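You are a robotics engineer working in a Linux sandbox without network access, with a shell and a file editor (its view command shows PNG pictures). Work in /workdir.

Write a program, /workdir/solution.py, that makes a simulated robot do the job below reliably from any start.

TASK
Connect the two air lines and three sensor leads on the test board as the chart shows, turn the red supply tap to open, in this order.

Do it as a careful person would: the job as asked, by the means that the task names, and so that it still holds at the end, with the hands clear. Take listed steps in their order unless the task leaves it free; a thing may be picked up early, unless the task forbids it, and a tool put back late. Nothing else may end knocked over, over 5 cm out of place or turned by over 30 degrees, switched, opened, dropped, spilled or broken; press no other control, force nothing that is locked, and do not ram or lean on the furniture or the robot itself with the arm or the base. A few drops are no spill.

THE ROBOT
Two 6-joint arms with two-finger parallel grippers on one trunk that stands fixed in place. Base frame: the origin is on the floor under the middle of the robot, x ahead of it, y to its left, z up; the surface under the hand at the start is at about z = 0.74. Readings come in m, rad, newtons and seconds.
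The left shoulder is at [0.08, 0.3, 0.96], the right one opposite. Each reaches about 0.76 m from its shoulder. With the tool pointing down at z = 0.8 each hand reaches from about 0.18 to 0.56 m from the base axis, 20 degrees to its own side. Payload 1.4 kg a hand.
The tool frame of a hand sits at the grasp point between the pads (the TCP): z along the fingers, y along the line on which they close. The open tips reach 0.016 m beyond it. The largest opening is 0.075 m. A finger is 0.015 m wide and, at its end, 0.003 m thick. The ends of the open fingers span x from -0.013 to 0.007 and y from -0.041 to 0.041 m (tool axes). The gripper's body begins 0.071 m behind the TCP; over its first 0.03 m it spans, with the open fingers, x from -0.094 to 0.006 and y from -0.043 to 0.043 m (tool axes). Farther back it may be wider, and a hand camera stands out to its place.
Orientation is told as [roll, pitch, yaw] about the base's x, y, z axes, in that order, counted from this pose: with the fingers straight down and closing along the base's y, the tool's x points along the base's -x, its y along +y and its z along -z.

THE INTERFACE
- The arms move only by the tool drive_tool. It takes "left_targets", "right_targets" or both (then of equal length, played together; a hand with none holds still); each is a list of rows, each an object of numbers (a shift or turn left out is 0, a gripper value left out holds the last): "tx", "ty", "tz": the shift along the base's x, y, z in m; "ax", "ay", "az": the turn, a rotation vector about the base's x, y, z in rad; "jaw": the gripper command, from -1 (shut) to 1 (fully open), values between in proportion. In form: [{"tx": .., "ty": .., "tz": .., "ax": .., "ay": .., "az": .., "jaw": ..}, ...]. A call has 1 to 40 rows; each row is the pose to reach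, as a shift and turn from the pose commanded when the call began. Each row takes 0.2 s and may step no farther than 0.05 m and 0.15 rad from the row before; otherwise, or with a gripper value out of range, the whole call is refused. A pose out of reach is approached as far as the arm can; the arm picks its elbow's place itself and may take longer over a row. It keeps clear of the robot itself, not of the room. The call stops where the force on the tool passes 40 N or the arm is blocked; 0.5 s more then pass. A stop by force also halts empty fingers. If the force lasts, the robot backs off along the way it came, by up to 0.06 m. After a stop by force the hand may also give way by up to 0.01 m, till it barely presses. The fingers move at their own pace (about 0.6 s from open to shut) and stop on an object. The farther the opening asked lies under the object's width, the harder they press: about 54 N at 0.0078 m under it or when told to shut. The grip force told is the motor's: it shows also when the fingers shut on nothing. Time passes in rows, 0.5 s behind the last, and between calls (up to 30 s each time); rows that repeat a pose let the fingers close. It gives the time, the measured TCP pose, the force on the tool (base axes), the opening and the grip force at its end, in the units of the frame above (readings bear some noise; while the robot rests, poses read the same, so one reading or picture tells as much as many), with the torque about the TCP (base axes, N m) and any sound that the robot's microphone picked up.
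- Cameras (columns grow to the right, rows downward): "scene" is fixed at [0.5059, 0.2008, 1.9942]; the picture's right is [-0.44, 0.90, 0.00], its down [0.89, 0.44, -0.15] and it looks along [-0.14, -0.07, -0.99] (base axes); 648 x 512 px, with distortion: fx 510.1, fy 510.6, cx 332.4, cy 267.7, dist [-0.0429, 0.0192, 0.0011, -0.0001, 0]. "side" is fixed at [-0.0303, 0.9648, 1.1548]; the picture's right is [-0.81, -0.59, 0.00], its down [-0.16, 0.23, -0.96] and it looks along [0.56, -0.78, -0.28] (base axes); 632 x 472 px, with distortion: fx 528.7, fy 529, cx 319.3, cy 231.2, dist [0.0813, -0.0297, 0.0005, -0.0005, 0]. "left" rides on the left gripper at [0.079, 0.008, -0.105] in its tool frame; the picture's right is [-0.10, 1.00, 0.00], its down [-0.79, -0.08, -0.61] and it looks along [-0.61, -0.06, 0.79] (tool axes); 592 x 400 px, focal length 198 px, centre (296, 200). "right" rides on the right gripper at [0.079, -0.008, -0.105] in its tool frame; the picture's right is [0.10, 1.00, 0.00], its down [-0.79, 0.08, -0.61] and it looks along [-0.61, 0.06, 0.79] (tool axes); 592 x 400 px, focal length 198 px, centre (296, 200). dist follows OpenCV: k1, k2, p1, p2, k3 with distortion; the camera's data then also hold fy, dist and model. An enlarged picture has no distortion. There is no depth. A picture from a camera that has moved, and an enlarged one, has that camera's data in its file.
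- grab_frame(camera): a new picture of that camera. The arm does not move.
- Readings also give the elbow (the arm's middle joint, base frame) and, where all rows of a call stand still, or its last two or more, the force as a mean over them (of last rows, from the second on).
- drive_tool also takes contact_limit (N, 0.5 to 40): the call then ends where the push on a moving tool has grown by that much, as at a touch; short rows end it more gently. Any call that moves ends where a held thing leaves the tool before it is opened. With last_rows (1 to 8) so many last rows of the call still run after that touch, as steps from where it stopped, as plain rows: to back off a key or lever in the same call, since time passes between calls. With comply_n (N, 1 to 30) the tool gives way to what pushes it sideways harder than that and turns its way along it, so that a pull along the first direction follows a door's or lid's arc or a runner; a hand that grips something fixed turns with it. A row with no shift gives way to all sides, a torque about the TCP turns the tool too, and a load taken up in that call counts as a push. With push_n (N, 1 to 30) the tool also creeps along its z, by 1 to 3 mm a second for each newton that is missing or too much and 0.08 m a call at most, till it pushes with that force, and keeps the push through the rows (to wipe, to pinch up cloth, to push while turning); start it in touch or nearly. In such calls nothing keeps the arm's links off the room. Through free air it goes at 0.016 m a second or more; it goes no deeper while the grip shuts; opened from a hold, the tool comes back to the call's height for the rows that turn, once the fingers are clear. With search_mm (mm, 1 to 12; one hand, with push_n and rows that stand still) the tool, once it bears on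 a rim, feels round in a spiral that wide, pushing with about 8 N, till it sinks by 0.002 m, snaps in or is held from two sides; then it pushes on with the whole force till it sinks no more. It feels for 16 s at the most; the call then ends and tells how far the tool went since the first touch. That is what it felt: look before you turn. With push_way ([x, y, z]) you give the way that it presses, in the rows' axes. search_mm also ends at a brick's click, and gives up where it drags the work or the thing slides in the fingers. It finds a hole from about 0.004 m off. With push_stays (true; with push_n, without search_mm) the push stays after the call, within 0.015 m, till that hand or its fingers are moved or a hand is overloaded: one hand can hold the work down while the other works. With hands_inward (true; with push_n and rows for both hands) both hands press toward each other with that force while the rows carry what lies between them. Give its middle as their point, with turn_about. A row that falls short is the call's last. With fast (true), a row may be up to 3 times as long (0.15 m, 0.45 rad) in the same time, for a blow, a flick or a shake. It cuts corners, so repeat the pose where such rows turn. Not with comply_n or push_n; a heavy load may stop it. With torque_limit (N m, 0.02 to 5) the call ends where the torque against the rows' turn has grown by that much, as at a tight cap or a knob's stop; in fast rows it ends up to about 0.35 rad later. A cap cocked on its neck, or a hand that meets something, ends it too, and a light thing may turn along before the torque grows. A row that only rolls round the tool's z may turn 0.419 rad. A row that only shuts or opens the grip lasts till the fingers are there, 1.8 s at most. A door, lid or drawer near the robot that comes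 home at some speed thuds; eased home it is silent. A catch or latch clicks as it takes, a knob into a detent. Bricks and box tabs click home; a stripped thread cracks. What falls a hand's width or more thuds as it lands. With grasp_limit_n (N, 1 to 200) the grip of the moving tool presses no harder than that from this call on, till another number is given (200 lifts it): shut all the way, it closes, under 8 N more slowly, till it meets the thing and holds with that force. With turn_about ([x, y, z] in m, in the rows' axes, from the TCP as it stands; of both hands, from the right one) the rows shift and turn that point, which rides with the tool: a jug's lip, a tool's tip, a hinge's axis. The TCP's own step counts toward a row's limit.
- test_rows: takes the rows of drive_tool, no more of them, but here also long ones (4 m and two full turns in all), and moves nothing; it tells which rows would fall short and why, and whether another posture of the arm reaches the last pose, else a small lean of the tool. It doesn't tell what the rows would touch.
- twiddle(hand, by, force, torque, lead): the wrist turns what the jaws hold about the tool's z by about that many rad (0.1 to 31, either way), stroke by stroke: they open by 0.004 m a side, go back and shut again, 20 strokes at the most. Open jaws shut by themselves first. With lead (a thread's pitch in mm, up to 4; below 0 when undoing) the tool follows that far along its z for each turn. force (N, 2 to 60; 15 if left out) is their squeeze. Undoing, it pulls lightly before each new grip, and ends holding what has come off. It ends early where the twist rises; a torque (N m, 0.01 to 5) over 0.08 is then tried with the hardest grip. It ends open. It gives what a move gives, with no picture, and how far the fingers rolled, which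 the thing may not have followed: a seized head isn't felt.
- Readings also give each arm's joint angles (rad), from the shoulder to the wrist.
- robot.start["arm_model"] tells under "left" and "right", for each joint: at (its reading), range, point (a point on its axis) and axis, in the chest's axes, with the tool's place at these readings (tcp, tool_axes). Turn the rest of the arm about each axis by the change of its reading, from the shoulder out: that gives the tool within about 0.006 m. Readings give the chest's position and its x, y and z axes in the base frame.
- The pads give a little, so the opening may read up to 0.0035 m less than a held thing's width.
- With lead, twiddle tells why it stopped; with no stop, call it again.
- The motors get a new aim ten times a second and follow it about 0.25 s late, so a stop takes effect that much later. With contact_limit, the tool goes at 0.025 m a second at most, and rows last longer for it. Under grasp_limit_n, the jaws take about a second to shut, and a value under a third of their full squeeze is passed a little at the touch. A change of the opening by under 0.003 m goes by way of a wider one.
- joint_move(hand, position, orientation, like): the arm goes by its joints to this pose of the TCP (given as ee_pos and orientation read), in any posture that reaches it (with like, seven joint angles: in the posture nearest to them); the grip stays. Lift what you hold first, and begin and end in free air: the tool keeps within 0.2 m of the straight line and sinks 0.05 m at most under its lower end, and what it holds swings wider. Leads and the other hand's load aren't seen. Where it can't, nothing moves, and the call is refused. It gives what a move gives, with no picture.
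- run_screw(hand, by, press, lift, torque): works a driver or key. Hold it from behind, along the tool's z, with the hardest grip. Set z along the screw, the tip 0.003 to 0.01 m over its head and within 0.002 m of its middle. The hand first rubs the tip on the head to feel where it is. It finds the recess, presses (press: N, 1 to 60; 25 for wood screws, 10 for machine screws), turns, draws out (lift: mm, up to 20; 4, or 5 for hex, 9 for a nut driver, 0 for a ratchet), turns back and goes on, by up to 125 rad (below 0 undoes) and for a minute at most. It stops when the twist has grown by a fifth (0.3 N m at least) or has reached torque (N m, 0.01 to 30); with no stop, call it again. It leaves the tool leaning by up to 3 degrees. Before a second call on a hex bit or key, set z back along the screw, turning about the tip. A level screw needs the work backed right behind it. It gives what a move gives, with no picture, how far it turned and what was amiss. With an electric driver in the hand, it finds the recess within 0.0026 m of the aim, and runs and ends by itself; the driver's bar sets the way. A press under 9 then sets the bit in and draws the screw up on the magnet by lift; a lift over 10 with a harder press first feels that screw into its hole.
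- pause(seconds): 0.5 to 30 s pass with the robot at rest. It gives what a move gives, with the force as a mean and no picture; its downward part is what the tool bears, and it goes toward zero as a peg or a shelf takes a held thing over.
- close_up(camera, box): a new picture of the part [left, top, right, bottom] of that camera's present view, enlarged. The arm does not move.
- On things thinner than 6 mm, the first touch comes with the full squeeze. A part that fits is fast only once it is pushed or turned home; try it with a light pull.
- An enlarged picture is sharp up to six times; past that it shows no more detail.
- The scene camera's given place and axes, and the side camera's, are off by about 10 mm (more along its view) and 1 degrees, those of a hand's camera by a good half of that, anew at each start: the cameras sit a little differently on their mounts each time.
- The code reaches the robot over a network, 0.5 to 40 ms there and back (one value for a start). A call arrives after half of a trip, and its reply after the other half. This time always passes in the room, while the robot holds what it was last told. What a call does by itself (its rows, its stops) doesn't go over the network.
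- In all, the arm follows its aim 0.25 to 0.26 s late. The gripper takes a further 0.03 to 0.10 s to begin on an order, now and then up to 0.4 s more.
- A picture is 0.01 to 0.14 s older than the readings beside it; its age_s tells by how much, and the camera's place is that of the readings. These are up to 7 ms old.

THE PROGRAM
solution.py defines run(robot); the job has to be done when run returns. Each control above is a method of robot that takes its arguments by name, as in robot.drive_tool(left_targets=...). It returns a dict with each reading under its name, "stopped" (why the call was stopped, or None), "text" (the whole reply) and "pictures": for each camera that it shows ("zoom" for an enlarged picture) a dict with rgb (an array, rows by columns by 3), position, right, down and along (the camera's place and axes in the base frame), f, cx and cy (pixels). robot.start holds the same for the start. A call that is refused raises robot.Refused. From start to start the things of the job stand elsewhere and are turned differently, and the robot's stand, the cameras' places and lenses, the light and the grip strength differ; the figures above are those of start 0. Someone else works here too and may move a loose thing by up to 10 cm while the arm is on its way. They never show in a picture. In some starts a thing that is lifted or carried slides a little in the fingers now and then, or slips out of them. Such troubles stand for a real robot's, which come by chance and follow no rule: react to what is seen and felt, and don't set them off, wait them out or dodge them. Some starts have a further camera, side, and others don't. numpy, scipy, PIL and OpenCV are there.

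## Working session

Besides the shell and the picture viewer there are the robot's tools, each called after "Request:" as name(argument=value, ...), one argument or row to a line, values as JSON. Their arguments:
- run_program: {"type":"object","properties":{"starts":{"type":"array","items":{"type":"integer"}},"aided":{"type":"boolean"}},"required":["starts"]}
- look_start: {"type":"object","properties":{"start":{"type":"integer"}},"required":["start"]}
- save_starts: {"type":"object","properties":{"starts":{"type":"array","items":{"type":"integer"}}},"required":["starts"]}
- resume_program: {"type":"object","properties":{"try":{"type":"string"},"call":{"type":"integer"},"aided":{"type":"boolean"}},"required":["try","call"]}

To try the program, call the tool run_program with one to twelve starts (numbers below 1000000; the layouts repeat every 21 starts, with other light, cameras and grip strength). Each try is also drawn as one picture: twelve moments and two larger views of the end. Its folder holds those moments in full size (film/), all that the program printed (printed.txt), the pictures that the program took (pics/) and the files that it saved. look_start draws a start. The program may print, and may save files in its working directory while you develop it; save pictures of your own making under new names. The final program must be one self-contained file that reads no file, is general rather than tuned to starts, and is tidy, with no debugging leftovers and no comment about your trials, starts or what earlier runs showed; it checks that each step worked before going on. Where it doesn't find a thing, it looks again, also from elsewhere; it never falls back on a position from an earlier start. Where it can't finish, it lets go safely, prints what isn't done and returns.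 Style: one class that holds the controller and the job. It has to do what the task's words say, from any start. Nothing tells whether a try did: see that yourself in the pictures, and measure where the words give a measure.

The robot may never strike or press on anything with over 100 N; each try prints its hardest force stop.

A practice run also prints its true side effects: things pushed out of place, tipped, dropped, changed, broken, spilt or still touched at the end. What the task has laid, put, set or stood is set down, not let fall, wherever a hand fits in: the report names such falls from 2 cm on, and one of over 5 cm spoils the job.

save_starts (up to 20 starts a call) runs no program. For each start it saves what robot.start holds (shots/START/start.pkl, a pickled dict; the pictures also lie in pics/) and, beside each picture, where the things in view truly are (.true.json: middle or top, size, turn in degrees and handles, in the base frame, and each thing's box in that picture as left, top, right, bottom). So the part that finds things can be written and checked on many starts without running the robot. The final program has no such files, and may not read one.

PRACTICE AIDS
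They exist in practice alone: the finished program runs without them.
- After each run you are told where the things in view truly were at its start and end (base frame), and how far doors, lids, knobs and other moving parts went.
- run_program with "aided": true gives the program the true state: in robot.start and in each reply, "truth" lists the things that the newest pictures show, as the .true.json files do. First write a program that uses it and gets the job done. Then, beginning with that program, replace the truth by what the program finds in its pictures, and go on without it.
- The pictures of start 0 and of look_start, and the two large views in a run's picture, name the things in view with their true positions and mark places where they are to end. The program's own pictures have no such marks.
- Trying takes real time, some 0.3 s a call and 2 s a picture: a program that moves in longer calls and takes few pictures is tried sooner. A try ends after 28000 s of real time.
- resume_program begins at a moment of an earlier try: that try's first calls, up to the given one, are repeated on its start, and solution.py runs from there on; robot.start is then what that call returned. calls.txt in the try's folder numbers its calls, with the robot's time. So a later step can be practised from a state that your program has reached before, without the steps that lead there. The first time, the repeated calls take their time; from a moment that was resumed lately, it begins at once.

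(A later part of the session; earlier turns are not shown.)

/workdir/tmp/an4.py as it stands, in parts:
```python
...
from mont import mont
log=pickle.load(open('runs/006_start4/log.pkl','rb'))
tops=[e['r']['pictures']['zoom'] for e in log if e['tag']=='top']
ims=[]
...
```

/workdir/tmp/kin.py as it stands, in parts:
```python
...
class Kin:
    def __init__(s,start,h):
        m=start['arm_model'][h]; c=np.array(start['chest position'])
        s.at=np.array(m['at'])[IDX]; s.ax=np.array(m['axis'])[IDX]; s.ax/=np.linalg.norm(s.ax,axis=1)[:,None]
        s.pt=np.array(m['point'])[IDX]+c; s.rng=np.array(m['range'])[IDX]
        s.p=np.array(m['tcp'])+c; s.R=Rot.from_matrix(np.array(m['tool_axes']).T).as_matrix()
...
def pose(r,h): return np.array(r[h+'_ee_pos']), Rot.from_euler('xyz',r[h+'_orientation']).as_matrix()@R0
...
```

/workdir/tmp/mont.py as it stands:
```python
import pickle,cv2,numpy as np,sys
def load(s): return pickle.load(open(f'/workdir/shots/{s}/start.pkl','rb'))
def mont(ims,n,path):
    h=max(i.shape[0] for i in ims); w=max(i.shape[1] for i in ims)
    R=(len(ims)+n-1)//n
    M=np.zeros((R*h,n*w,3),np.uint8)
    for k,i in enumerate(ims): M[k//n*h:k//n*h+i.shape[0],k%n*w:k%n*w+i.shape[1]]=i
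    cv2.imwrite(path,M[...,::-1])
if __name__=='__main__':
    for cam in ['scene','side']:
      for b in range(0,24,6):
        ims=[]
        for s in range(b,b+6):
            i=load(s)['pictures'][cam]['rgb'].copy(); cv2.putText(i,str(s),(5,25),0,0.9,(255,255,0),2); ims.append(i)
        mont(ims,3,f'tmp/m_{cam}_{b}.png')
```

View /workdir/tmp/a.png

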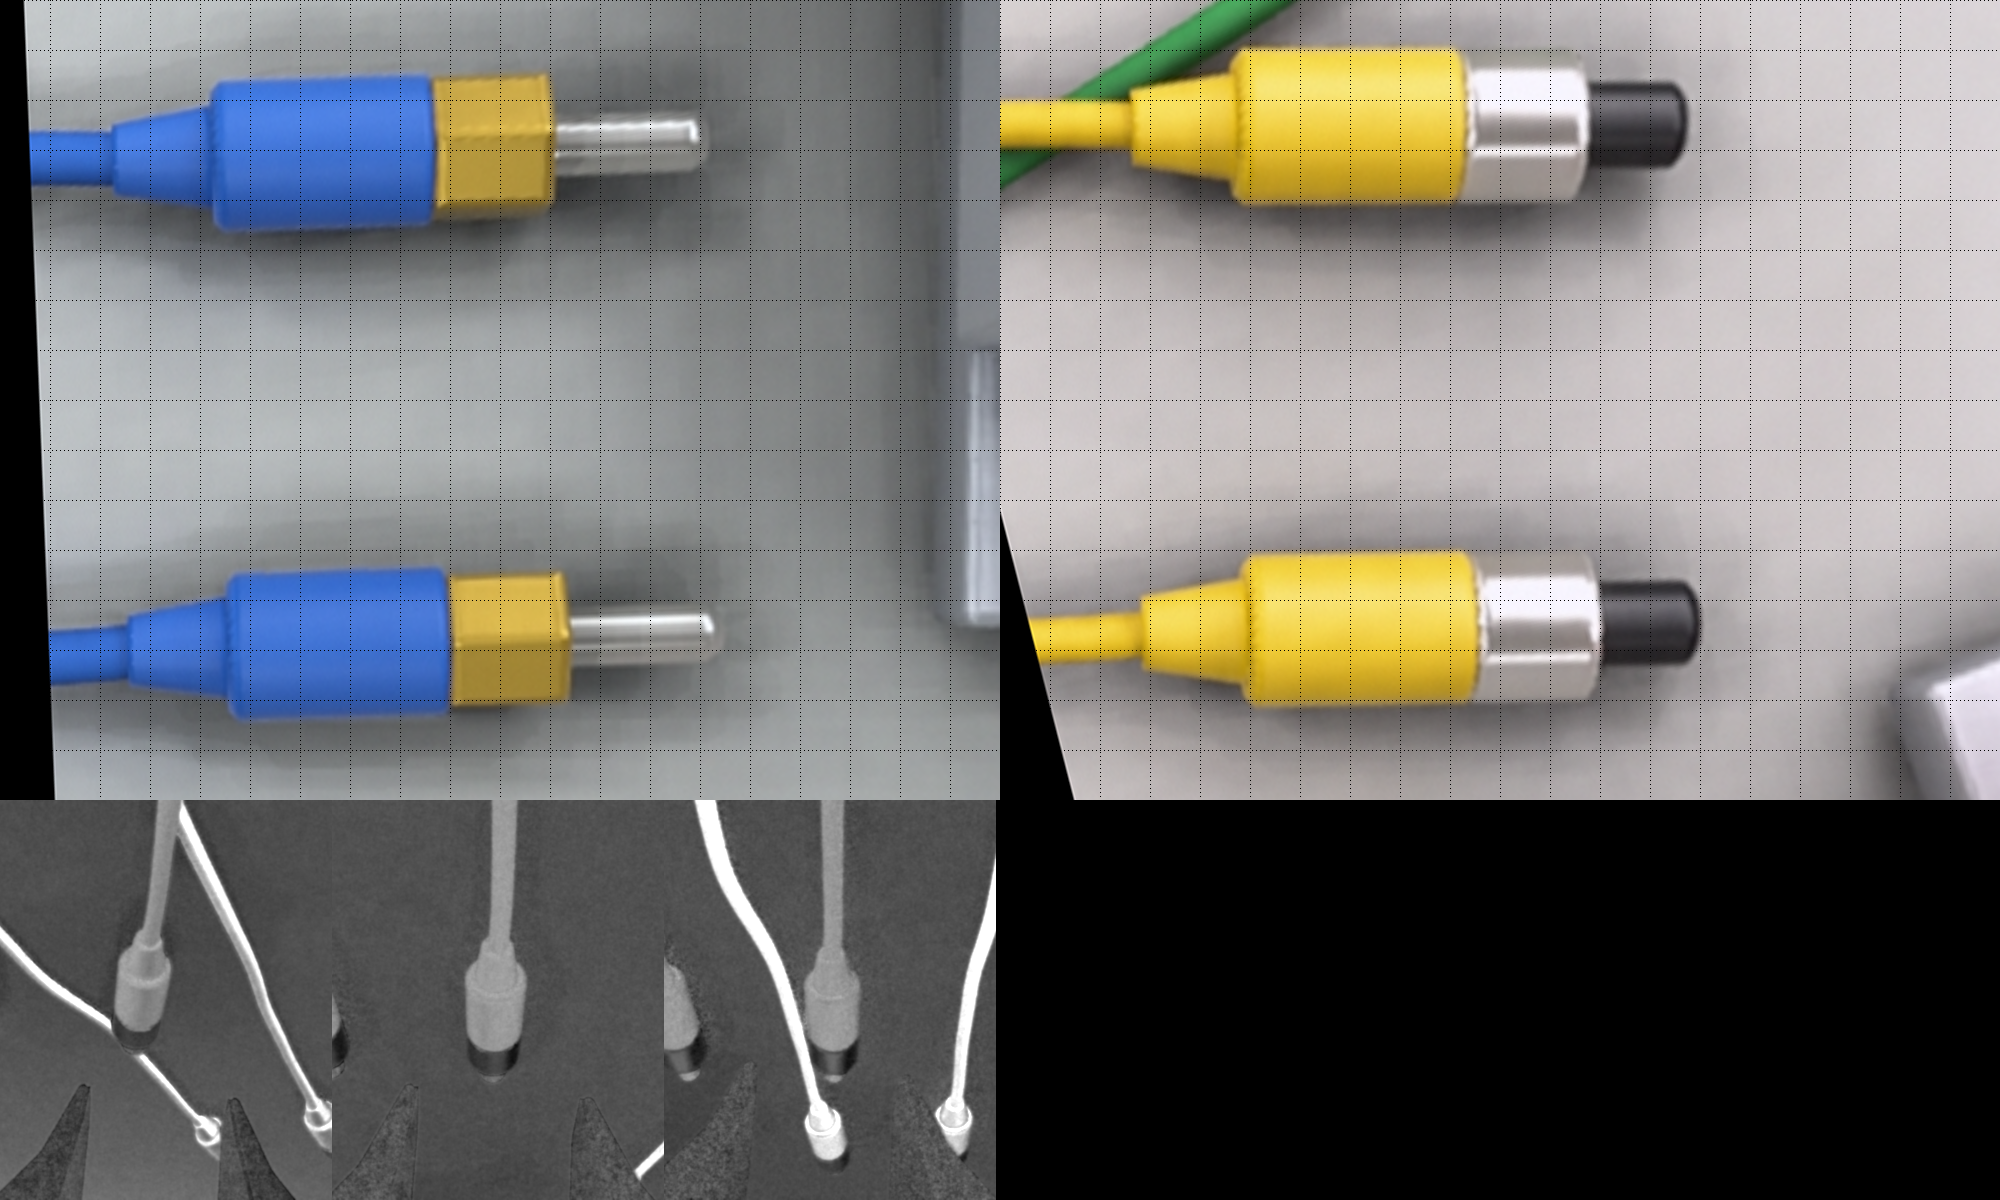

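```bash
cd /workdir; cat > tmp/an5.py <<'E'
import sys; sys.path.insert(0,'/workdir/tmp')
import pickle,cv2,numpy as np
from kin import *
log=pickle.load(open('runs/006_start4/log.pkl','rb'))
e=[e for e in log if e['tag']=='fing'][-1]; p=e['r']['pictures']['zoom']; t,Rt=pose(e['last'],'left')
R=np.array([p['right'],p['down'],p['along']])
u,v=np.meshgrid(np.arange(-650,250)*2e-4,np.arange(-550,200)*2e-4)
P=t+np.stack([u,0*u-0.003,v],-1)@Rt.T
X=(P-p['position'])@R.T
im=cv2.remap(p['rgb'],(p['f']*X[...,0]/X[...,2]+p['cx']-.5).astype('f4'),(p['f']*X[...,1]/X[...,2]+p['cy']-.5).astype('f4'),cv2.INTER_CUBIC)
im=(255*(im/255.)**0.6).astype('u1')
for k in range(0,900,50): im[::4,k]=(255,0,0); cv2.putText(im,str((k-650)//5),(k,12),0,0.4,(255,0,0))
for k in range(0,750,50): im[k,::4]=(255,0,0); cv2.putText(im,str((k-550)//5),(0,k),0,0.4,(255,0,0))
cv2.imwrite('tmp/a.png',im[...,::-1])
E
python3 tmp/an5.py
```

```text
(no output)
```

View /workdir/tmp/a.png

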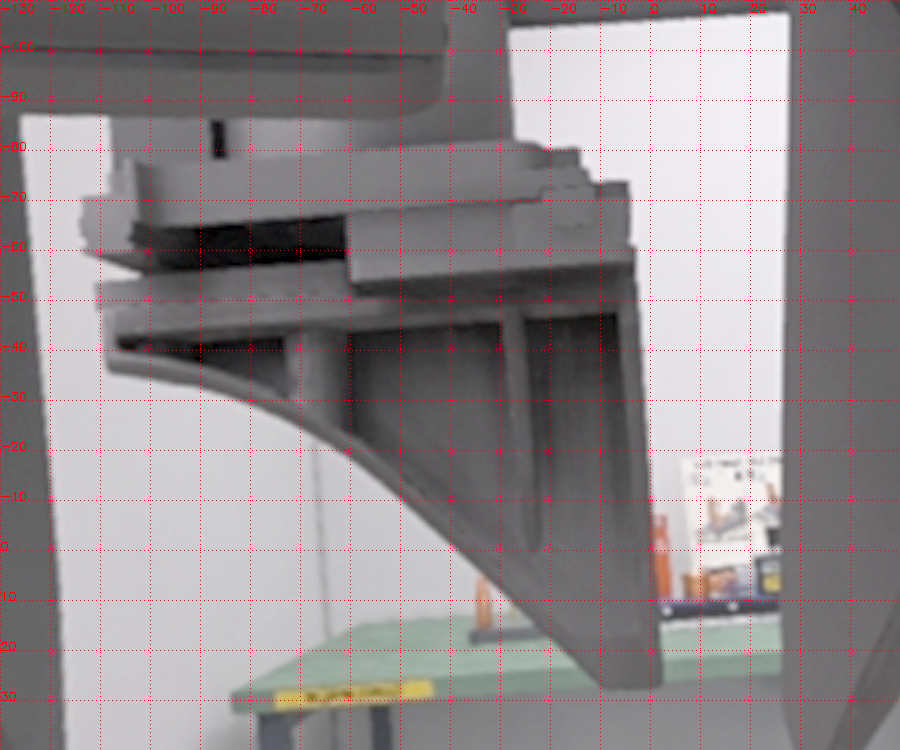

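```bash
mkdir -p /workdir/src; cd /workdir; cat > src/a_head.py <<'E'
"""Plugs the air lines and sensor leads into the test board, then opens the supply tap.

Everything is measured with the hand cameras. A model of the board and a model of a plug are
fitted to the edges in the pictures, so that each move is made relative to what the hand sees.
Lengths are in metres and angles in radians.
"""
from types import SimpleNamespace

import cv2
import numpy as np
from scipy import ndimage
from scipy.spatial.transform import Rotation

MM = 0.001
DEG = np.pi / 180
X, Y, Z = np.eye(3)
TOOL_DOWN = np.diag([-1.0, 1.0, -1.0])
JOINTS = [0, 1, 3, 4, 5, 6]
TABLE_Z = 0.74

# The chart: for each lead, the hand on its side and its two sockets, the outer one first.
CHART = {
    "blue": ("left", "OPEN", "A"),
    "red": ("left", "SHUT", "B"),
    "yellow": ("right", "JAW", "X1"),
    "green": ("right", "CAP", "X2"),
    "grey": ("right", "END", "X3"),
}

# The board's frame: origin on its front face, midway between the valve's sockets; x into the
# face, y to the left, z up. A block is (right side, left side, top, depth, colour, sockets).
BLOCKS = [
    (58 * MM, 154 * MM, 35 * MM, 56 * MM, "steel", {"SHUT": 131 * MM, "OPEN": 81 * MM}),
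    (-48 * MM, 48 * MM, 35 * MM, 56 * MM, "blue", {"A": 25 * MM, "B": -25 * MM}),
    (-208 * MM, -63 * MM, 35 * MM, 56 * MM, "black", {"X1": -86 * MM, "X2": -136 * MM, "X3": -186 * MM}),
    (-267 * MM, -227 * MM, 35 * MM, 50 * MM, "orange", {"CAP": -247 * MM}),
    (-320 * MM, -280 * MM, 35 * MM, 50 * MM, "orange", {"JAW": -300 * MM}),
    (-373 * MM, -333 * MM, 35 * MM, 50 * MM, "orange", {"END": -353 * MM}),
]
SOCKETS = {name: y for block in BLOCKS for name, y in block[5].items()}
SOCKET_HEIGHT = 36 * MM
PLATE_TOP = -28 * MM
RING_RADII = (9.4 * MM, 6.3 * MM)
HOLE_RADIUS = {"steel": 3.6 * MM, "blue": 3.6 * MM, "orange": 4.7 * MM}
FACE_RGB = {"steel": (140, 143, 150), "blue": (40, 75, 140), "black": (35, 35, 35), "orange": (200, 65, 20)}
RING_RGB, PLATE_RGB, HOLE_RGB = (175, 172, 160), (135, 135, 142), (45, 45, 45)

# A plug's frame: origin at the rear of its barrel, with distances counted toward the nose.
PLUG_RADIUS = 7.5 * MM
AIR_PLUG = SimpleNamespace(barrel=22 * MM, collar=34 * MM, tip=50 * MM, boot=(3.9 * MM, 5 * MM))
SENSOR_PLUG = SimpleNamespace(barrel=23 * MM, collar=35 * MM, tip=45 * MM, boot=(3.6 * MM, 4.8 * MM))
BOOT_LENGTH = 10 * MM

# Colour as (log blue/red, log green/magenta), with the table as white: the centre of each class.
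CHROMA = {"blue": (1.15, 0.0), "red": (-1.3, -0.68), "yellow": (-1.45, 0.6), "green": (0.2, 0.7),
          "grey": (0.17, 0.0), "brass": (-1.05, 0.33), "orange": (-1.8, -0.15)}
# The mix of red, green and blue in which each colour stands out from anything neutral.
OPPONENT = {"blue": (-1, 0, 1), "red": (1, -1, 0), "yellow": (0.3, 0.7, -1), "green": (-0.5, 1, -0.5),
            "grey": (-5, 0, 5), "brass": (0.3, 0.7, -1)}

# One finger in the tool frame: x, thickness and z at its corners, as a lower and an upper hull.
FINGER = (np.array([[7, 3, 16], [-6, 3, 16], [7, 7, -5], [-26, 7, -5], [7, 19, -26], [-45, 15, -26]]) * MM,
          np.array([[7, 19, -26], [-45, 15, -26], [7, 33, -50], [-94, 22, -52], [7, 33, -70], [-94, 25, -70]]) * MM)
FINGER_TIP = np.array([7, 0, 16]) * MM


def unit(v):
    return v / np.maximum(np.linalg.norm(v, axis=-1, keepdims=True), 1e-12)


def turn(vector):
    """Rotation matrix of a rotation vector."""
    return cv2.Rodrigues(np.asarray(vector, float))[0]


def turn_vector(matrix):
    return Rotation.from_matrix(matrix).as_rotvec()


def attitude(pitch, yaw=0.0, roll=0.0):
    """Tool axes with the fingers pitched forward, rolled about the heading, and the heading yawed."""
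    return turn(yaw * Z) @ turn(roll * X) @ turn(-pitch * Y) @ TOOL_DOWN


def heading(angle):
    return np.array([np.cos(angle), np.sin(angle), 0.0])


def wrap(angle):
    return (angle + np.pi) % (2 * np.pi) - np.pi


def plug_shape(colour):
    return AIR_PLUG if CHART[colour][0] == "left" else SENSOR_PLUG

E
cat > src/b_vis.py <<'E'

# ---------------------------------------------------------------------------------- pictures

def make_view(picture, shift=0.0, white=None):
    """A picture with its camera, balanced so that the table is neutral."""
    rgb = picture["rgb"].astype(np.float32)
    if white is None:
        pixels = rgb[::4, ::4].reshape(-1, 3)
        top, low = pixels.max(1), pixels.min(1)
        pale = pixels[(top > 90) & (top < 250) & (low > 0.72 * top)]
        white = np.median(pale / pale.mean(1, keepdims=True), 0) if len(pale) > 200 else np.ones(3)
    axes = Rotation.from_matrix(np.array([picture["right"], picture["down"], picture["along"]])).as_matrix()
    return SimpleNamespace(rgb=rgb / np.float32(white), white=white, axes=axes, eye=np.array(picture["position"]) + shift,
                           f=picture["f"], centre=np.array([picture["cx"], picture["cy"]]) - 0.5,
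                           hidden=np.zeros(rgb.shape[:2], np.uint8), masks={})


def project(view, points):
    local = (points - view.eye) @ view.axes.T
    return view.f * local[..., :2] / np.maximum(local[..., 2:], 5 * MM) + view.centre


def depth_of(view, points):
    return (points - view.eye) @ view.axes[2]


def ray(view, pixels):
    """Direction through a pixel, scaled to a depth of one."""
    flat = (np.asarray(pixels, float) - view.centre) / view.f
    return np.concatenate([flat, np.ones_like(flat[..., :1])], -1) @ view.axes


def on_level(view, pixels, z):
    rays = ray(view, pixels)
    return view.eye + rays * (z - view.eye[2]) / np.minimum(rays[..., 2:], -1e-3)


def sample(image, pixels):
    grid = pixels.reshape(len(pixels), -1, 2).astype(np.float32)
    values = cv2.remap(image, grid, None, cv2.INTER_LINEAR, borderMode=cv2.BORDER_REPLICATE)
    return values.reshape(pixels.shape[:-1] + image.shape[2:])


def in_sight(view, pixels, margin=3):
    height, width = view.hidden.shape
    inside = np.all((pixels > margin) & (pixels < np.array([width, height]) - 1 - margin), axis=-1)
    return inside & (sample(view.hidden, pixels) == 0)


def fill_hull(view, mask, points):
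    hull = cv2.convexHull(np.clip(project(view, points), -5000, 5000).astype(np.int32))
    cv2.fillConvexPoly(mask, hull, 255)


def finger_hulls(width):
    """Corner sets of both fingers in the tool frame at this opening."""
    return [(np.vstack([part, part * [1, 0, 1]]) + width / 2 * Y) * [1, side, 1] for side in (1, -1) for part in FINGER]


def hide_hand(view, position, axes, width):
    """Marks the pixels that the hand itself covers."""
    body = np.array([[x, y, z] for x in (-94, 10) for y in (-62, 62) for z in (-56, -110)]) * MM
    for hull in finger_hulls(width) + [body]:
        fill_hull(view, view.hidden, position + hull @ axes.T)
    size = 2 * int(view.f / 150) + 1
    view.hidden = cv2.dilate(view.hidden, np.ones((size, size), np.uint8))


def colour_mask(view, colour):
    """How surely each pixel has this colour, from 0 to 1."""
    if colour not in view.masks:
        smooth = cv2.GaussianBlur(view.rgb, (0, 0), 1.0 if colour == "grey" else 0.6)
        red, green, blue = np.moveaxis(np.log(smooth + 8), -1, 0)
        cool, leafy = blue - red, green - (red + blue) / 2
        bright = smooth.max(-1)
        if colour == "grey":
            pale = ((np.abs(cool) < 0.1) & (np.abs(leafy) < 0.08) & (bright > 70)).astype(np.float32)
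            size = (int(view.f / 3) | 1,) * 2
            cool = cool - cv2.blur(cool * pale, size) / (cv2.blur(pale, size) + 0.02)
            mask = np.clip((cool - 0.045) / 0.05, 0, 1) * (cool < 0.36) * (np.abs(leafy) < 0.09) * (bright > 50)
        else:
            centre = np.array(CHROMA[colour])
            along = (cool * centre[0] + leafy * centre[1]) / (centre @ centre)
            aside = np.abs(np.arctan2(leafy * centre[0] - cool * centre[1], along * (centre @ centre)))
            spread = 0.6 if colour in ("blue", "green") else 0.24
            mask = np.clip((along - 0.25) / 0.2, 0, 1) * np.clip((spread - aside) / 0.08, 0, 1) * (bright > 35)
        view.masks[colour] = mask.astype(np.float32) * (view.hidden == 0)
    return view.masks[colour]


def image_edges(view, edges):
    """Pixels of model edges (points, tangents, points on their strong side, colour mixes) and their normals."""
    points, tangents, inner, _ = edges
    pixels = project(view, points)
    along = unit(project(view, points + tangents * 0.1 * MM) - pixels)
    normals = np.stack([-along[:, 1], along[:, 0]], 1)
    normals *= np.sign(np.sum(normals * (project(view, inner) - pixels), 1, keepdims=True) + 1e-9)
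    return pixels, normals


def find_edges(view, pixels, normals, mixes, reach):
    """Distance along each normal to the steepest rise of that edge's colour mix, and how steep it is."""
    steps = np.arange(-reach - 3, reach + 3.01, 0.5)
    across = np.stack([-normals[:, 1], normals[:, 0]], 1)
    grid = (pixels[:, None, None] + normals[:, None, None] * steps[:, None, None]
            + across[:, None, None] * np.array([-1.2, 0, 1.2])[:, None])
    profile = np.einsum("nstc,nc->ns", sample(view.rgb, grid), mixes) / 3
    slope = ndimage.gaussian_filter1d(profile, 1.8, axis=1, order=1)[:, 5:-5] * 2
    steps = steps[5:-5]
    best = np.argmax((slope * np.exp(-0.5 * (steps / (1.2 * reach)) ** 2))[:, 1:-1], 1) + 1
    before, peak, after = (slope[np.arange(len(best)), best + k] for k in (-1, 0, 1))
    fine = np.clip(0.25 * (before - after) / np.minimum(before - 2 * peak + after, -1e-6), -0.5, 0.5)
    return steps[best] + fine, peak * (peak >= np.maximum(before, after))


def fit_edges(view, model, spread, reaches, start=None):
    """Parameters, with a prior of zero and this spread, at which the model's edges lie on the picture's."""
    params = np.zeros(len(spread)) if start is None else np.array(start, float)
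    for reach in reaches:
        edges = model(params)
        pixels, normals = image_edges(view, edges)
        seen = in_sight(view, pixels)
        offsets, steep = find_edges(view, pixels, normals, edges[3], reach)
        weights = seen * np.clip((steep - 1.5) / 6, 0, 1)
        slopes = np.stack([np.sum((project(view, model(params + 1e-5 * step)[0]) - pixels) * normals, 1) / 1e-5
                           for step in np.eye(len(spread))], 1)
        scale = max(0.25 * reach, 0.5)
        change = np.zeros(len(spread))
        for _ in range(6):
            robust = weights / (1 + ((offsets - slopes @ change) / scale) ** 2) ** 2 / (2 * scale) ** 2
            normal = slopes.T @ (slopes * robust[:, None]) + np.diag(spread ** -2.0)
            change = np.linalg.solve(normal, slopes.T @ (robust * offsets) - params / spread ** 2)
        params = params + change
    left = offsets - slopes @ change
    good = (weights > 0.25) & (np.abs(left) < 1.2)
    return SimpleNamespace(params=params, count=int(good.sum()), share=good.sum() / max(seen.sum(), 1),
                           covariance=np.linalg.inv(normal), left=left, good=good)


# ------------------------------------------------------------------------------------- board

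def board_edges():
    """Points on the rings, holes and block outlines of the board's face."""
    rows = []
    for right, left, top, _, colour, sockets in BLOCKS:
        face = np.array(FACE_RGB[colour], float)
        circles = [(RING_RADII[0], -1, unit(RING_RGB - face)), (RING_RADII[1], 1, unit(RING_RGB - face))]
        if colour in HOLE_RADIUS:
            circles.append((HOLE_RADIUS[colour], 1, unit(face - HOLE_RGB)))
        for y in sockets.values():
            for radius, outward, mix in circles:
                for angle in np.arange(0.1, 2 * np.pi, np.pi / 8):
                    spoke = np.array([0, np.cos(angle), np.sin(angle)])
                    rows.append((y * Y + radius * spoke, np.cross(X, spoke), outward * spoke, mix))
        for y in np.arange(right + 5 * MM, left - 4 * MM, 5 * MM):
            rows.append((y * Y + top * Z, Y, Z, unit(np.ones(3))))
            if colour != "steel":
                rows.append((y * Y + PLATE_TOP * Z, Y, Z, unit(face - PLATE_RGB)))
    points, tangents, rising, mixes = (np.array(column) for column in zip(*rows))
    return points, tangents, points + rising * 0.5 * MM, mixes


def placed(edges, origin, axes):
    return origin + edges[0] @ axes.T, edges[1] @ axes.T, origin + edges[2] @ axes.T, edges[3]


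def best_shift(view, edges, reach, step):
    """The shift in the picture, within reach pixels, that lays the most model edges on matching slopes."""
    pixels, normals = image_edges(view, edges)
    key = ("slopes", step)
    if key not in view.masks:
        small = cv2.GaussianBlur(view.rgb, (0, 0), 0.6 * step)[::step, ::step]
        slopes = np.dstack([np.gradient(small, axis=1), np.gradient(small, axis=0)])
        view.masks[key] = slopes * (view.hidden[::step, ::step, None] == 0)
    size = int(reach / step) + 1
    padded = np.pad(view.masks[key], ((size, size), (size, size), (0, 0)))
    height, width = view.masks[key].shape[:2]
    votes = np.zeros((2 * size + 1,) * 2, np.float32)
    for (column, row), normal, mix in zip(np.round(pixels / step).astype(int), normals, edges[3]):
        if 0 <= column < width and 0 <= row < height:
            patch = padded[row:row + 2 * size + 1, column:column + 2 * size + 1]
            votes += np.tanh(patch @ np.outer(normal, mix).ravel().astype(np.float32) / 12)
    row, column = np.unravel_index(np.argmax(votes), votes.shape)
    return votes[row, column], (np.array([column, row]) - size) * step


def fit_board(view, origin, axes, near, doubt):
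    """Pose of the board, from a guess that is good to about doubt at the board's point near."""
    edges = board_edges()
    pivot = origin + axes @ near
    depth = depth_of(view, pivot)
    per_mm = view.f / depth * MM

    def pose(params):
        turned = turn(params[3:]) @ axes
        return pivot + params[:3] - turned @ near, turned

    def model(params):
        return placed(edges, *pose(params))

    start = np.zeros(6)
    if doubt > 2 * MM:
        trials = [np.r_[(pivot - view.eye) * farther, 0, 0, 0] for farther in (-doubt / depth / 2, 0, doubt / depth / 2)]
        if doubt > 8 * MM:
            trials = [np.r_[t[:3], roll * view.axes[2] + yaw * view.axes[1]] for t in trials
                      for roll in (-3 * DEG, 0, 3 * DEG) for yaw in (-3 * DEG, 0, 3 * DEG)]
        found = [best_shift(view, model(t), doubt / MM * per_mm, max(1, round(per_mm))) for t in trials]
        best = int(np.argmax([votes for votes, _ in found]))
        start = trials[best]
        start[:3] += found[best][1] * depth_of(view, pivot + start[:3]) / view.f @ view.axes[:2]
    spread = np.array([20 * MM] * 3 + [4 * DEG] * 3)
    reaches = [max(2.0, mm * per_mm) for mm in (3, 2.5, 2, 1.5, 1, 0.7, 0.7)]
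    fit = fit_edges(view, model, spread, reaches, start)
    fit.origin, fit.axes = pose(fit.params)
    return fit


# ------------------------------------------------------------------------------------- plugs

def plug_edges(view, colour, rear, axis, behind):
    """Outline of a plug's coloured boot and barrel; behind tells from which end it is seen."""
    shape = plug_shape(colour)
    offset = view.eye - rear
    up = unit(offset - axis * (offset @ axis))
    side = np.cross(axis, up)
    rows = []
    for sign in (1, -1):
        flanks = [(s, PLUG_RADIUS) for s in np.linspace(2 * MM, shape.barrel - 2 * MM, 9)]
        flanks += [(-BOOT_LENGTH * (1 - k), np.interp(k, (0, 1), shape.boot)) for k in (0.1, 0.25, 0.4)]
        for s, radius in flanks:
            graze = sign * np.arccos(min(radius / (offset @ up), 1))
            rows.append((s, radius, graze, 0, 0, -1))
        rows += [(shape.barrel - 0.3 * MM, PLUG_RADIUS - 0.2 * MM, sign * a * DEG, 1, -1, 0) for a in (6, 18, 30, 42, 54, 66)]
        corners = (103, 112, 121, 130) if behind else (77, 68, 59, 50)
        rows += [(0.3 * MM, PLUG_RADIUS - 0.25 * MM, sign * a * DEG, 1, 1, -1) for a in corners]
    s, radius, angle, rim, forward, outward = (np.array(column)[:, None] for column in zip(*rows))
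    spokes = np.cos(angle) * up + np.sin(angle) * side
    points = rear + s * axis + radius * spokes
    tangents = np.where(rim > 0, np.cross(axis, spokes), axis)
    inner = points + (forward * axis + outward * spokes) * 0.5 * MM
    mix = unit(np.array(OPPONENT[colour], float)) * (5 if colour == "grey" else 1)
    return points, tangents, inner, np.tile(mix, (len(rows), 1))


def seen_from_behind(view, rear, axis):
    return (rear - view.eye) @ axis > 0


def plug_score(view, colour, rear, axis):
    """How well the picture bears out a plug here, from 0 to 1."""
    shape = plug_shape(colour)
    edges = plug_edges(view, colour, rear, axis, seen_from_behind(view, rear, axis))
    pixels, normals = image_edges(view, edges)
    step = normals * max(1.3, 1.4 * MM * view.f / depth_of(view, rear))
    seen = in_sight(view, pixels - step, 1)
    mask = colour_mask(view, colour)
    agree = sample(mask, pixels + step) * (1 - sample(mask, pixels - step))
    up = unit(np.cross(np.cross(axis, view.eye - rear), axis))
    spine = np.array([rear + s * axis + r * up for s, r in
                      ((-8 * MM, 0), (-16 * MM, 0), (shape.barrel + 5 * MM, PLUG_RADIUS), (shape.barrel + 9 * MM, PLUG_RADIUS))])
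    tail, collar = sample(mask, project(view, spine)).reshape(2, 2).mean(1)
    if shape is AIR_PLUG:
        collar = 1 - sample(colour_mask(view, "brass"), project(view, spine[2:])).mean()
    return agree[seen].sum() / max(seen.sum(), 0.6 * len(seen)) * (0.6 + 0.2 * tail + 0.2 * (1 - collar))


def fit_plug(view, colour, rear, axis, spread, reach):
    """Refines a plug's pose; spread is along its axis, sideways and upward, then of its yaw and pitch."""
    side = unit(np.cross(Z, axis))
    frame = np.array([axis, side, np.cross(axis, side)])
    behind = seen_from_behind(view, rear, axis)

    def pose(params):
        turned = unit(axis + params[3:] @ frame[1:])
        return rear + 11 * MM * (axis - turned) + params[:3] @ frame, turned

    per_mm = view.f / depth_of(view, rear) * MM
    reaches = [max(2.0, mm * per_mm) for mm in np.geomspace(reach / MM, 0.6, 7)]
    fit = fit_edges(view, lambda params: plug_edges(view, colour, *pose(params), behind), np.array(spread), reaches)
    fit.rear, fit.axis = pose(fit.params)
    fit.score = plug_score(view, colour, fit.rear, fit.axis)
    fit.colour = colour
    return fit


def find_plugs(view, colour, level=TABLE_Z + PLUG_RADIUS):
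    """All plugs of this colour that lie at about this height, the clearest first."""
    solid = (colour_mask(view, colour) > 0.5).astype(np.uint8)
    solid = cv2.morphologyEx(solid, cv2.MORPH_CLOSE, np.ones((3, 3), np.uint8))
    thickness = cv2.GaussianBlur(cv2.distanceTransform(solid, cv2.DIST_L2, 5), (0, 0), 1.0)
    rows, columns = np.nonzero((thickness > 2) & (thickness >= cv2.dilate(thickness, np.ones((7, 7), np.uint8))))
    middles = on_level(view, np.stack([columns, rows], 1), level)
    radii = thickness[rows, columns] * depth_of(view, middles) / view.f
    tried, plugs = [], []
    for k in np.argsort(np.abs(radii - PLUG_RADIUS)):
        middle = middles[k]
        if (not 4.2 * MM < radii[k] < 13 * MM or np.linalg.norm(middle - view.eye) > 0.6 or len(tried) > 14
                or any(np.linalg.norm(middle - other) < 6 * MM for other in tried)):
            continue
        tried.append(middle)
        guesses = [(middle - back * heading(a), heading(a)) for a in np.arange(24) * 15 * DEG for back in (7 * MM, 11 * MM, 15 * MM)]
        scores = [plug_score(view, colour, *guess) for guess in guesses]
        if max(scores) > 0.25:
            plugs.append(fit_plug(view, colour, *guesses[np.argmax(scores)], (15 * MM, 15 * MM, 10 * MM, 15 * DEG, 3 * DEG), 3 * MM))
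    kept = []
    for plug in sorted(plugs, key=lambda p: -p.score):
        middle = project(view, plug.rear + 11 * MM * plug.axis)
        apart = 11 * MM * view.f / depth_of(view, plug.rear)
        if plug.score > 0.5 and all(np.linalg.norm(middle - project(view, p.rear + 11 * MM * p.axis)) > apart for p in kept):
            kept.append(plug)
    return kept


def find_fingertips(view, expected):
    """Pixels of the dark fingertips, each the highest point of its finger near where it is expected."""
    per_mm = view.f / 135
    bright = cv2.GaussianBlur(view.rgb, (0, 0), 0.7).max(-1)
    tips = []
    for column, row in np.round(expected).astype(int):
        wide, high = int(18 * per_mm), int(16 * per_mm)
        left, top = max(column - wide, 0), max(row - high, 0)
        window = bright[top:row + high + int(8 * per_mm), left:column + wide]
        dark, pale = np.percentile(window, 3), np.median(window[:high])
        if pale < 1.6 * dark + 10:
            return None
        labels, _ = ndimage.label(window < dark + 0.45 * (pale - dark))
        finger = labels == np.argmax(np.bincount(labels[-1], minlength=2)[1:]) + 1
        rows, columns = np.nonzero(finger)
        if len(rows) == 0:
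            return None
        end = rows <= rows.min() + 1.2 * per_mm
        if rows.min() == 0 or np.ptp(columns[end]) > 5 * per_mm:
            return None
        tips.append([left + columns[end].mean(), top + rows.min() - 0.5])
    return np.array(tips)

E
cat > tmp/v.py <<'E'
import pickle,sys,glob
for f in ['a_head','b_vis']: exec(compile(open(f'/workdir/src/{f}.py').read(),f,'exec'))
sys.path.insert(0,'/workdir/tmp')
from mont import mont
np.set_printoptions(precision=2,suppress=True,linewidth=200)
def rpose(r,h): return np.array(r[h+'_ee_pos']), Rotation.from_euler('xyz',r[h+'_orientation']).as_matrix()@TOOL_DOWN
def eview(e):
    h=e['k']['camera']; v=make_view(list(e['r']['pictures'].values())[0]); hide_hand(v,*rpose(e['last'],h),e['last'][h+'_width']); return v
def draw(v,edges,good=None,im=None,sc=1):
    if im is None:
        im=np.clip(v.rgb,0,255).astype('u1'); im[(v.hidden>0)&(cv2.erode(v.hidden,np.ones((3,3),'u1'))==0)]=(255,0,255); im=cv2.resize(im,None,fx=sc,fy=sc,interpolation=cv2.INTER_CUBIC)
    if edges is not None:
      for k,p in enumerate(project(v,edges[0])):
        if np.abs(p).max()<3000: cv2.circle(im,tuple(np.round(((p+.5)*sc-.5)*8).astype(int)),7,(0,255,0) if good is None or good[k] else (255,0,0),-1,cv2.LINE_AA,3)
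    return im
E
cat > tmp/t_board.py <<'E'
exec(open('/workdir/tmp/v.py').read())
import time
log=pickle.load(open('runs/004_start4/log.pkl','rb'))
ims=[];out=[]
for e in [e for e in log if e['tag']=='board' and e['name']=='close_up']+[e for e in log if e['tag']=='id' and e['name']=='close_up'][::8]:
    v=eview(e); t=time.time(); o=np.array([0.445,0.215,0.776]); near=Y*(v.eye[1]-0.215)
    f=fit_board(v,o,np.eye(3),near,25*MM); print(f.count,round(f.share,2),f.params[:3]*1000,f.params[3:]/DEG,'sd',np.sqrt(np.diag(f.covariance))*np.r_[[1000]*3,[57]*3],round(time.time()-t,2))
    ims.append(draw(v,placed(board_edges(),f.origin,f.axes),f.good)); out.append((v,f))
mont(ims[:12],3,'tmp/a.png'); pickle.dump(out,open('tmp/bf.pkl','wb'))
E
python3 tmp/t_board.py
```

```text
137 0.64 [-4.32  5.23  5.9 ] [ 0.63 -1.42 -2.05] sd [0.24 0.1  0.22 0.21 0.21 0.21] 0.1
163 0.69 [-4.48 -1.05  5.91] [ 0.42 -0.52 -1.82] sd [0.18 0.09 0.16 0.14 0.2  0.16] 0.1
155 0.65 [-4.65 -4.9   5.18] [ 0.45  0.57 -1.27] sd [0.17 0.1  0.16 0.14 0.22 0.15] 0.1
129 0.64 [-4.94 -8.03  4.93] [-0.95  1.48 -3.13] sd [0.28 0.13 0.25 0.18 0.27 0.22] 0.09
146 0.79 [ -6.96 -18.89   1.75] [-0.41  3.02 -0.29] sd [0.62 0.09 0.56 0.23 0.37 0.28] 0.08
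189 0.8 [ -5.57 -16.74   3.17] [-1.    1.96 -0.71] sd [0.16 0.08 0.15 0.13 0.21 0.14] 0.1
144 0.66 [ -2.95 -14.26   2.75] [-2.35  1.25 -1.43] sd [0.24 0.11 0.24 0.15 0.2  0.15] 0.1
129 0.6 [  0.39 -13.26   2.45] [-1.62  3.   -0.65] sd [0.39 0.13 0.35 0.21 0.22 0.21] 0.09
241 0.77 [-6.81 -2.79  4.04] [-0.08 -1.44 -1.92] sd [0.14 0.15 0.1  0.05 0.42 0.08] 0.13
225 0.79 [-8.2  -4.74  4.43] [-0.17 -1.01 -1.92] sd [0.16 0.18 0.11 0.06 0.53 0.1 ] 0.2
238 0.75 [-7.08 -2.5   3.74] [-0.2  -1.42 -1.82] sd [0.15 0.16 0.1  0.06 0.42 0.09] 0.12
236 0.77 [-7.56 -4.53  4.5 ] [-0.11 -1.5  -2.  ] sd [0.15 0.16 0.1  0.06 0.44 0.09] 0.13
205 0.65 [-4.73 -1.91  3.97] [-0.05 -0.49 -1.58] sd [0.36 0.19 0.17 0.08 0.51 0.14] 0.13
```

View /workdir/tmp/a.png

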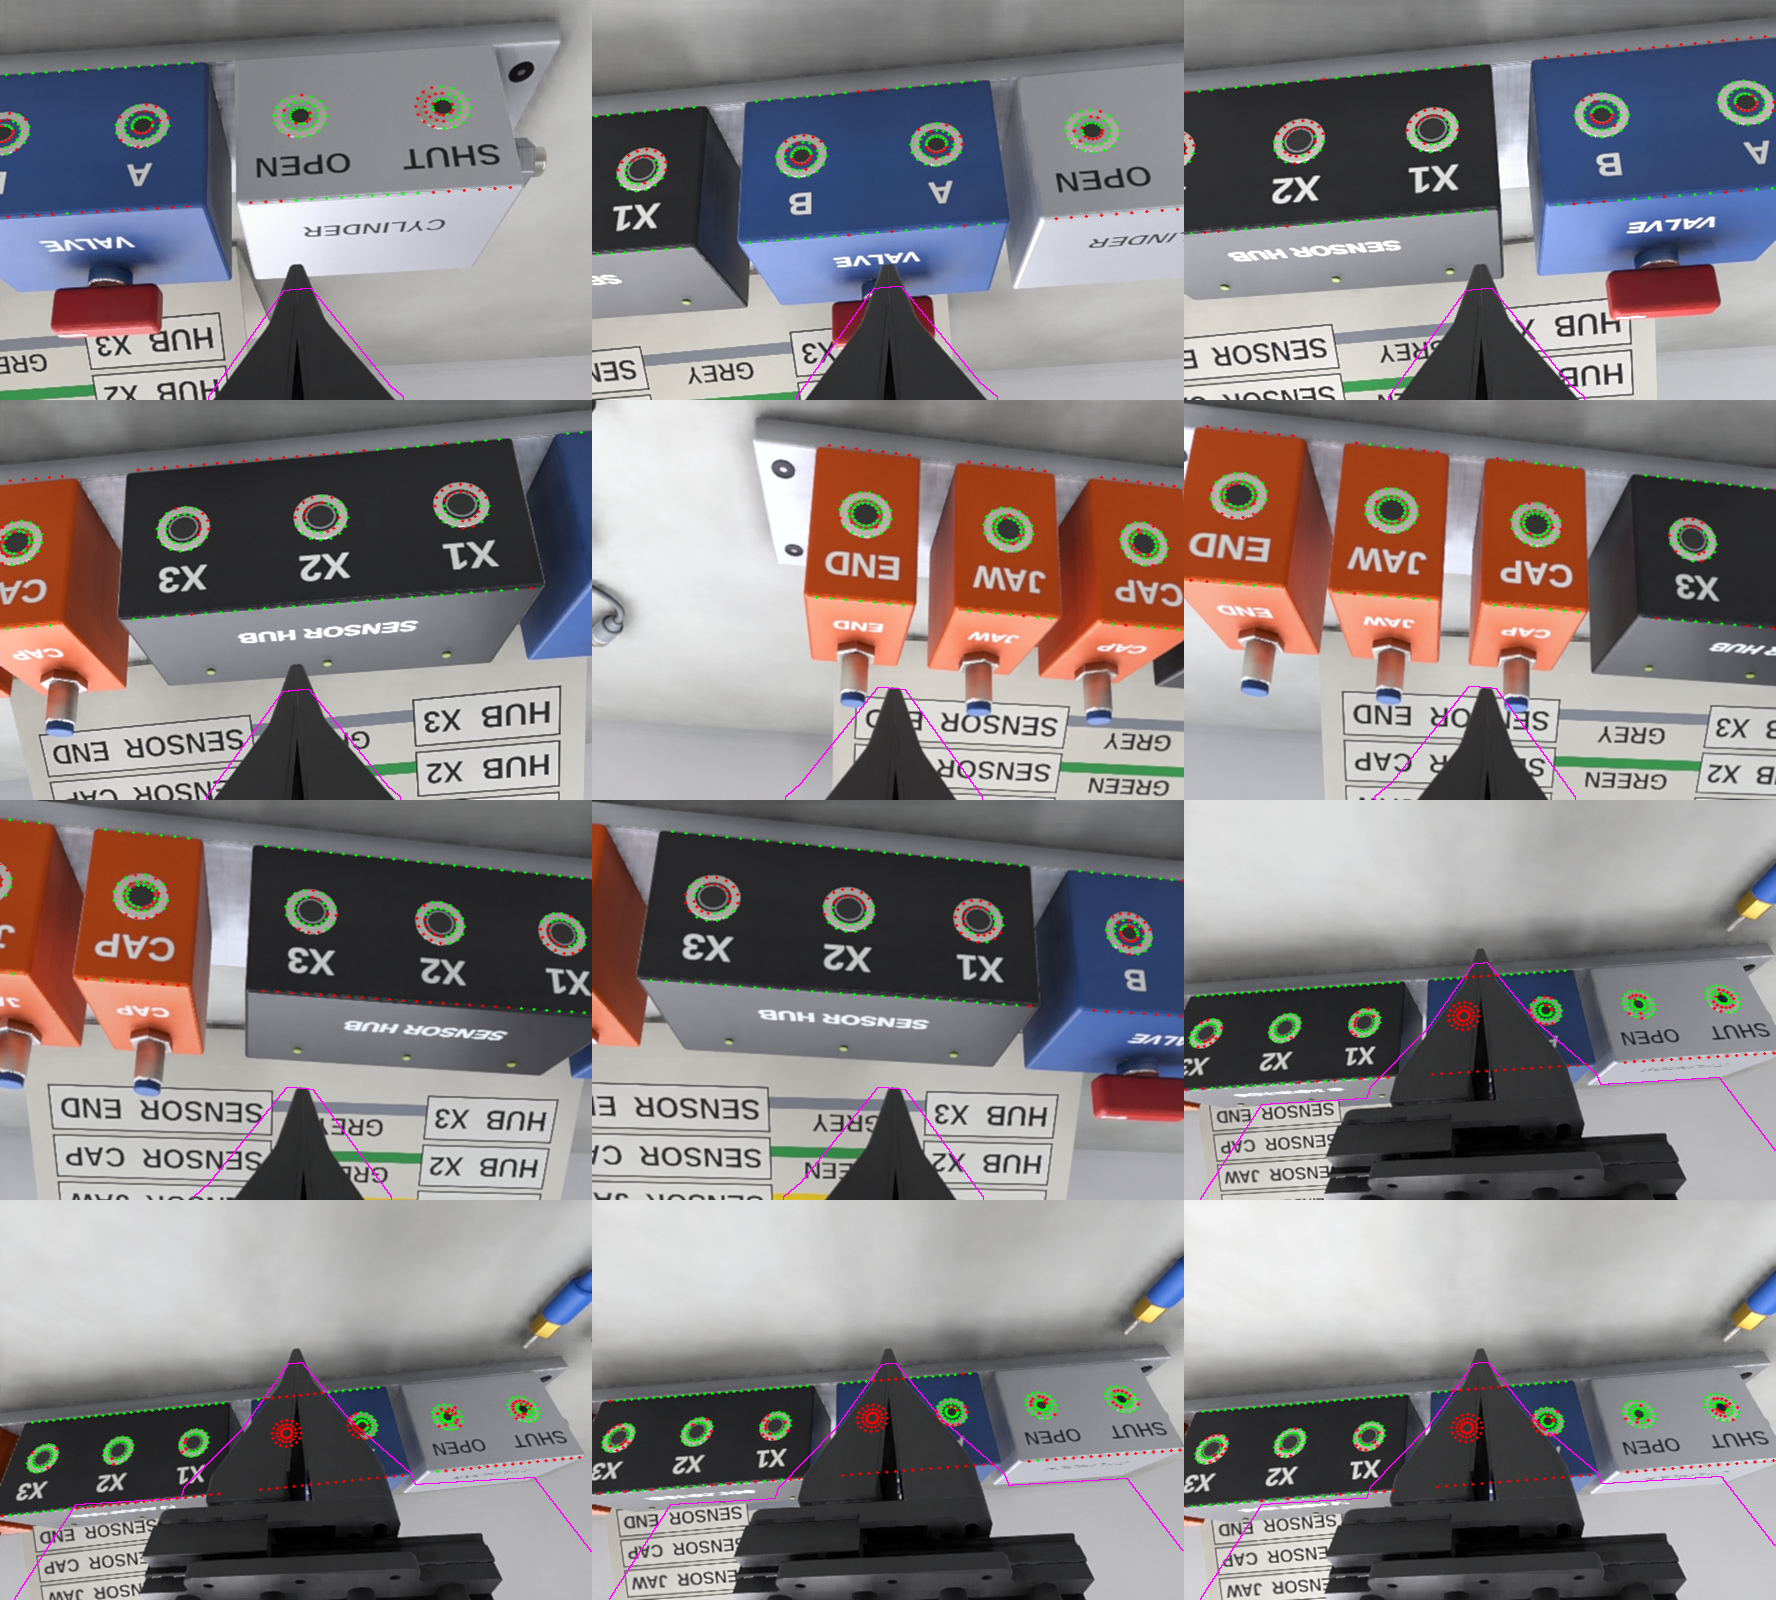

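```bash
cd /workdir; cat > tmp/t_dims.py <<'E'
exec(open('/workdir/tmp/v.py').read())
from scipy.optimize import least_squares
out=pickle.load(open('tmp/bf.pkl','rb'))
D=dict({n:y/MM for n,y in SOCKETS.items()},ro=9.4,ri=6.3,ros=9.4,ris=6.3,ha=3.6,hs=4.7,hx=0,rx=0,tsteel=35,tblue=35,tblack=35,torange=35,bot=-28,ex=0)
names=list(D)
def edges(d):
    rows=[]
    for right,left,top,_,colour,sockets in BLOCKS:
        face=np.array(FACE_RGB[colour],float); s='s' if colour in('black','orange') else ''
        circles=[(d['ro'+s],-1,unit(RING_RGB-face),d['rx']),(d['ri'+s],1,unit(RING_RGB-face),d['rx'])]
        if colour in HOLE_RADIUS: circles.append((d['hs' if s else 'ha'],1,unit(face-HOLE_RGB),d['hx']))
        for n in sockets:
            for radius,outward,mix,x in circles:
                for angle in np.arange(0.1,2*np.pi,np.pi/8):
                    spoke=np.array([0,np.cos(angle),np.sin(angle)])
                    rows.append(((d[n]*Y+radius*spoke+x*X)*MM,np.array([0,-spoke[2],spoke[1]]),outward*spoke,mix))
        for y in np.arange(right+5*MM,left-4*MM,5*MM):
            rows.append((y*Y+d['t'+colour]*MM*Z+d['ex']*MM*X,Y,Z,unit(np.ones(3))))
            if colour!='steel': rows.append((y*Y+d['bot']*MM*Z,Y,Z,unit(face-PLATE_RGB)))
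    p,t,r,m=(np.array(c) for c in zip(*rows)); return p,t,p+r*0.5*MM,m
poses=[(f.origin,f.axes) for v,f in out]
for it,reach in enumerate([4,3,2.5,2,2]):
    E=edges(D); A=[];b=[];W=[]
    dE=[(edges(dict(D,**{n:D[n]+0.01}))[0]-E[0])/0.01 for n in names]
    for i,((v,f),(o,R)) in enumerate(zip(out,poses)):
        e=placed(E,o,R); px,nr=image_edges(v,e); off,st=find_edges(v,px,nr,e[3],reach); w=in_sight(v,px,8)*np.clip((st-1.5)/6,0,1)
        J=np.zeros((len(px),len(names)+6*len(out))); g=lambda dP:np.sum((project(v,e[0]+dP*1e-3)-px)*nr,1)/1e-3
        for k in range(len(names)): J[:,k]=g(dE[k]@R.T)
        for k in range(3): J[:,len(names)+6*i+k]=g(np.eye(3)[k]*MM); J[:,len(names)+6*i+3+k]=g(np.cross(np.eye(3)[k]*0.01,e[0]-o))
        A.append(J);b.append(off);W.append(w)
    A=np.vstack(A);b=np.concatenate(b);W=np.concatenate(W); x=np.zeros(A.shape[1])
    C=np.zeros((3,A.shape[1])); ix=names.index
    C[0,ix('A')]=C[0,ix('B')]=1; C[1,ix('X1')]=1;C[1,ix('X3')]=-1; C[2,ix('rx')]=1
    cb=np.array([-D['A']-D['B'],100-D['X1']+D['X3'],-D['rx']])
    for _ in range(8):
        w=W/(1+((b-A@x)/0.7)**2)**2
        x=np.linalg.solve(A.T@(A*w[:,None])+1e4*C.T@C+1e-3*np.eye(len(x)),A.T@(w*b)+1e4*C.T@cb)
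    for k,n in enumerate(names): D[n]+=x[k]
    poses=[(o+x[len(names)+6*i:][:3]*MM,turn(x[len(names)+6*i+3:][:3]*0.01)@R) for i,(o,R) in enumerate(poses)]
    r=(b-A@x)[W>0.5]; print(np.median(np.abs(r)),np.mean(np.abs(r)<1))
print({n:round(float(a),2) for n,a in D.items()})
E
python3 tmp/t_dims.py
```

```text
0.1128246180658973 0.9813600276147739
0.10474832974711297 0.9973045822102425
0.1005562009273817 0.9963247577681257
0.09738635577689579 0.9969501863774991
0.09851960923338973 0.996617050067659
{'SHUT': 132.88, 'OPEN': 82.12, 'A': 25.42, 'B': -25.42, 'X1': -87.13, 'X2': -137.13, 'X3': -187.13, 'CAP': -249.81, 'JAW': -304.72, 'END': -359.69, 'ro': 9.65, 'ri': 6.48, 'ros': 9.77, 'ris': 6.54, 'ha': 3.28, 'hs': 4.67, 'hx': -0.19, 'rx': -0.0, 'tsteel': 32.71, 'tblue': 33.77, 'tblack': 33.84, 'torange': 33.64, 'bot': -27.62, 'ex': 3.51}
```

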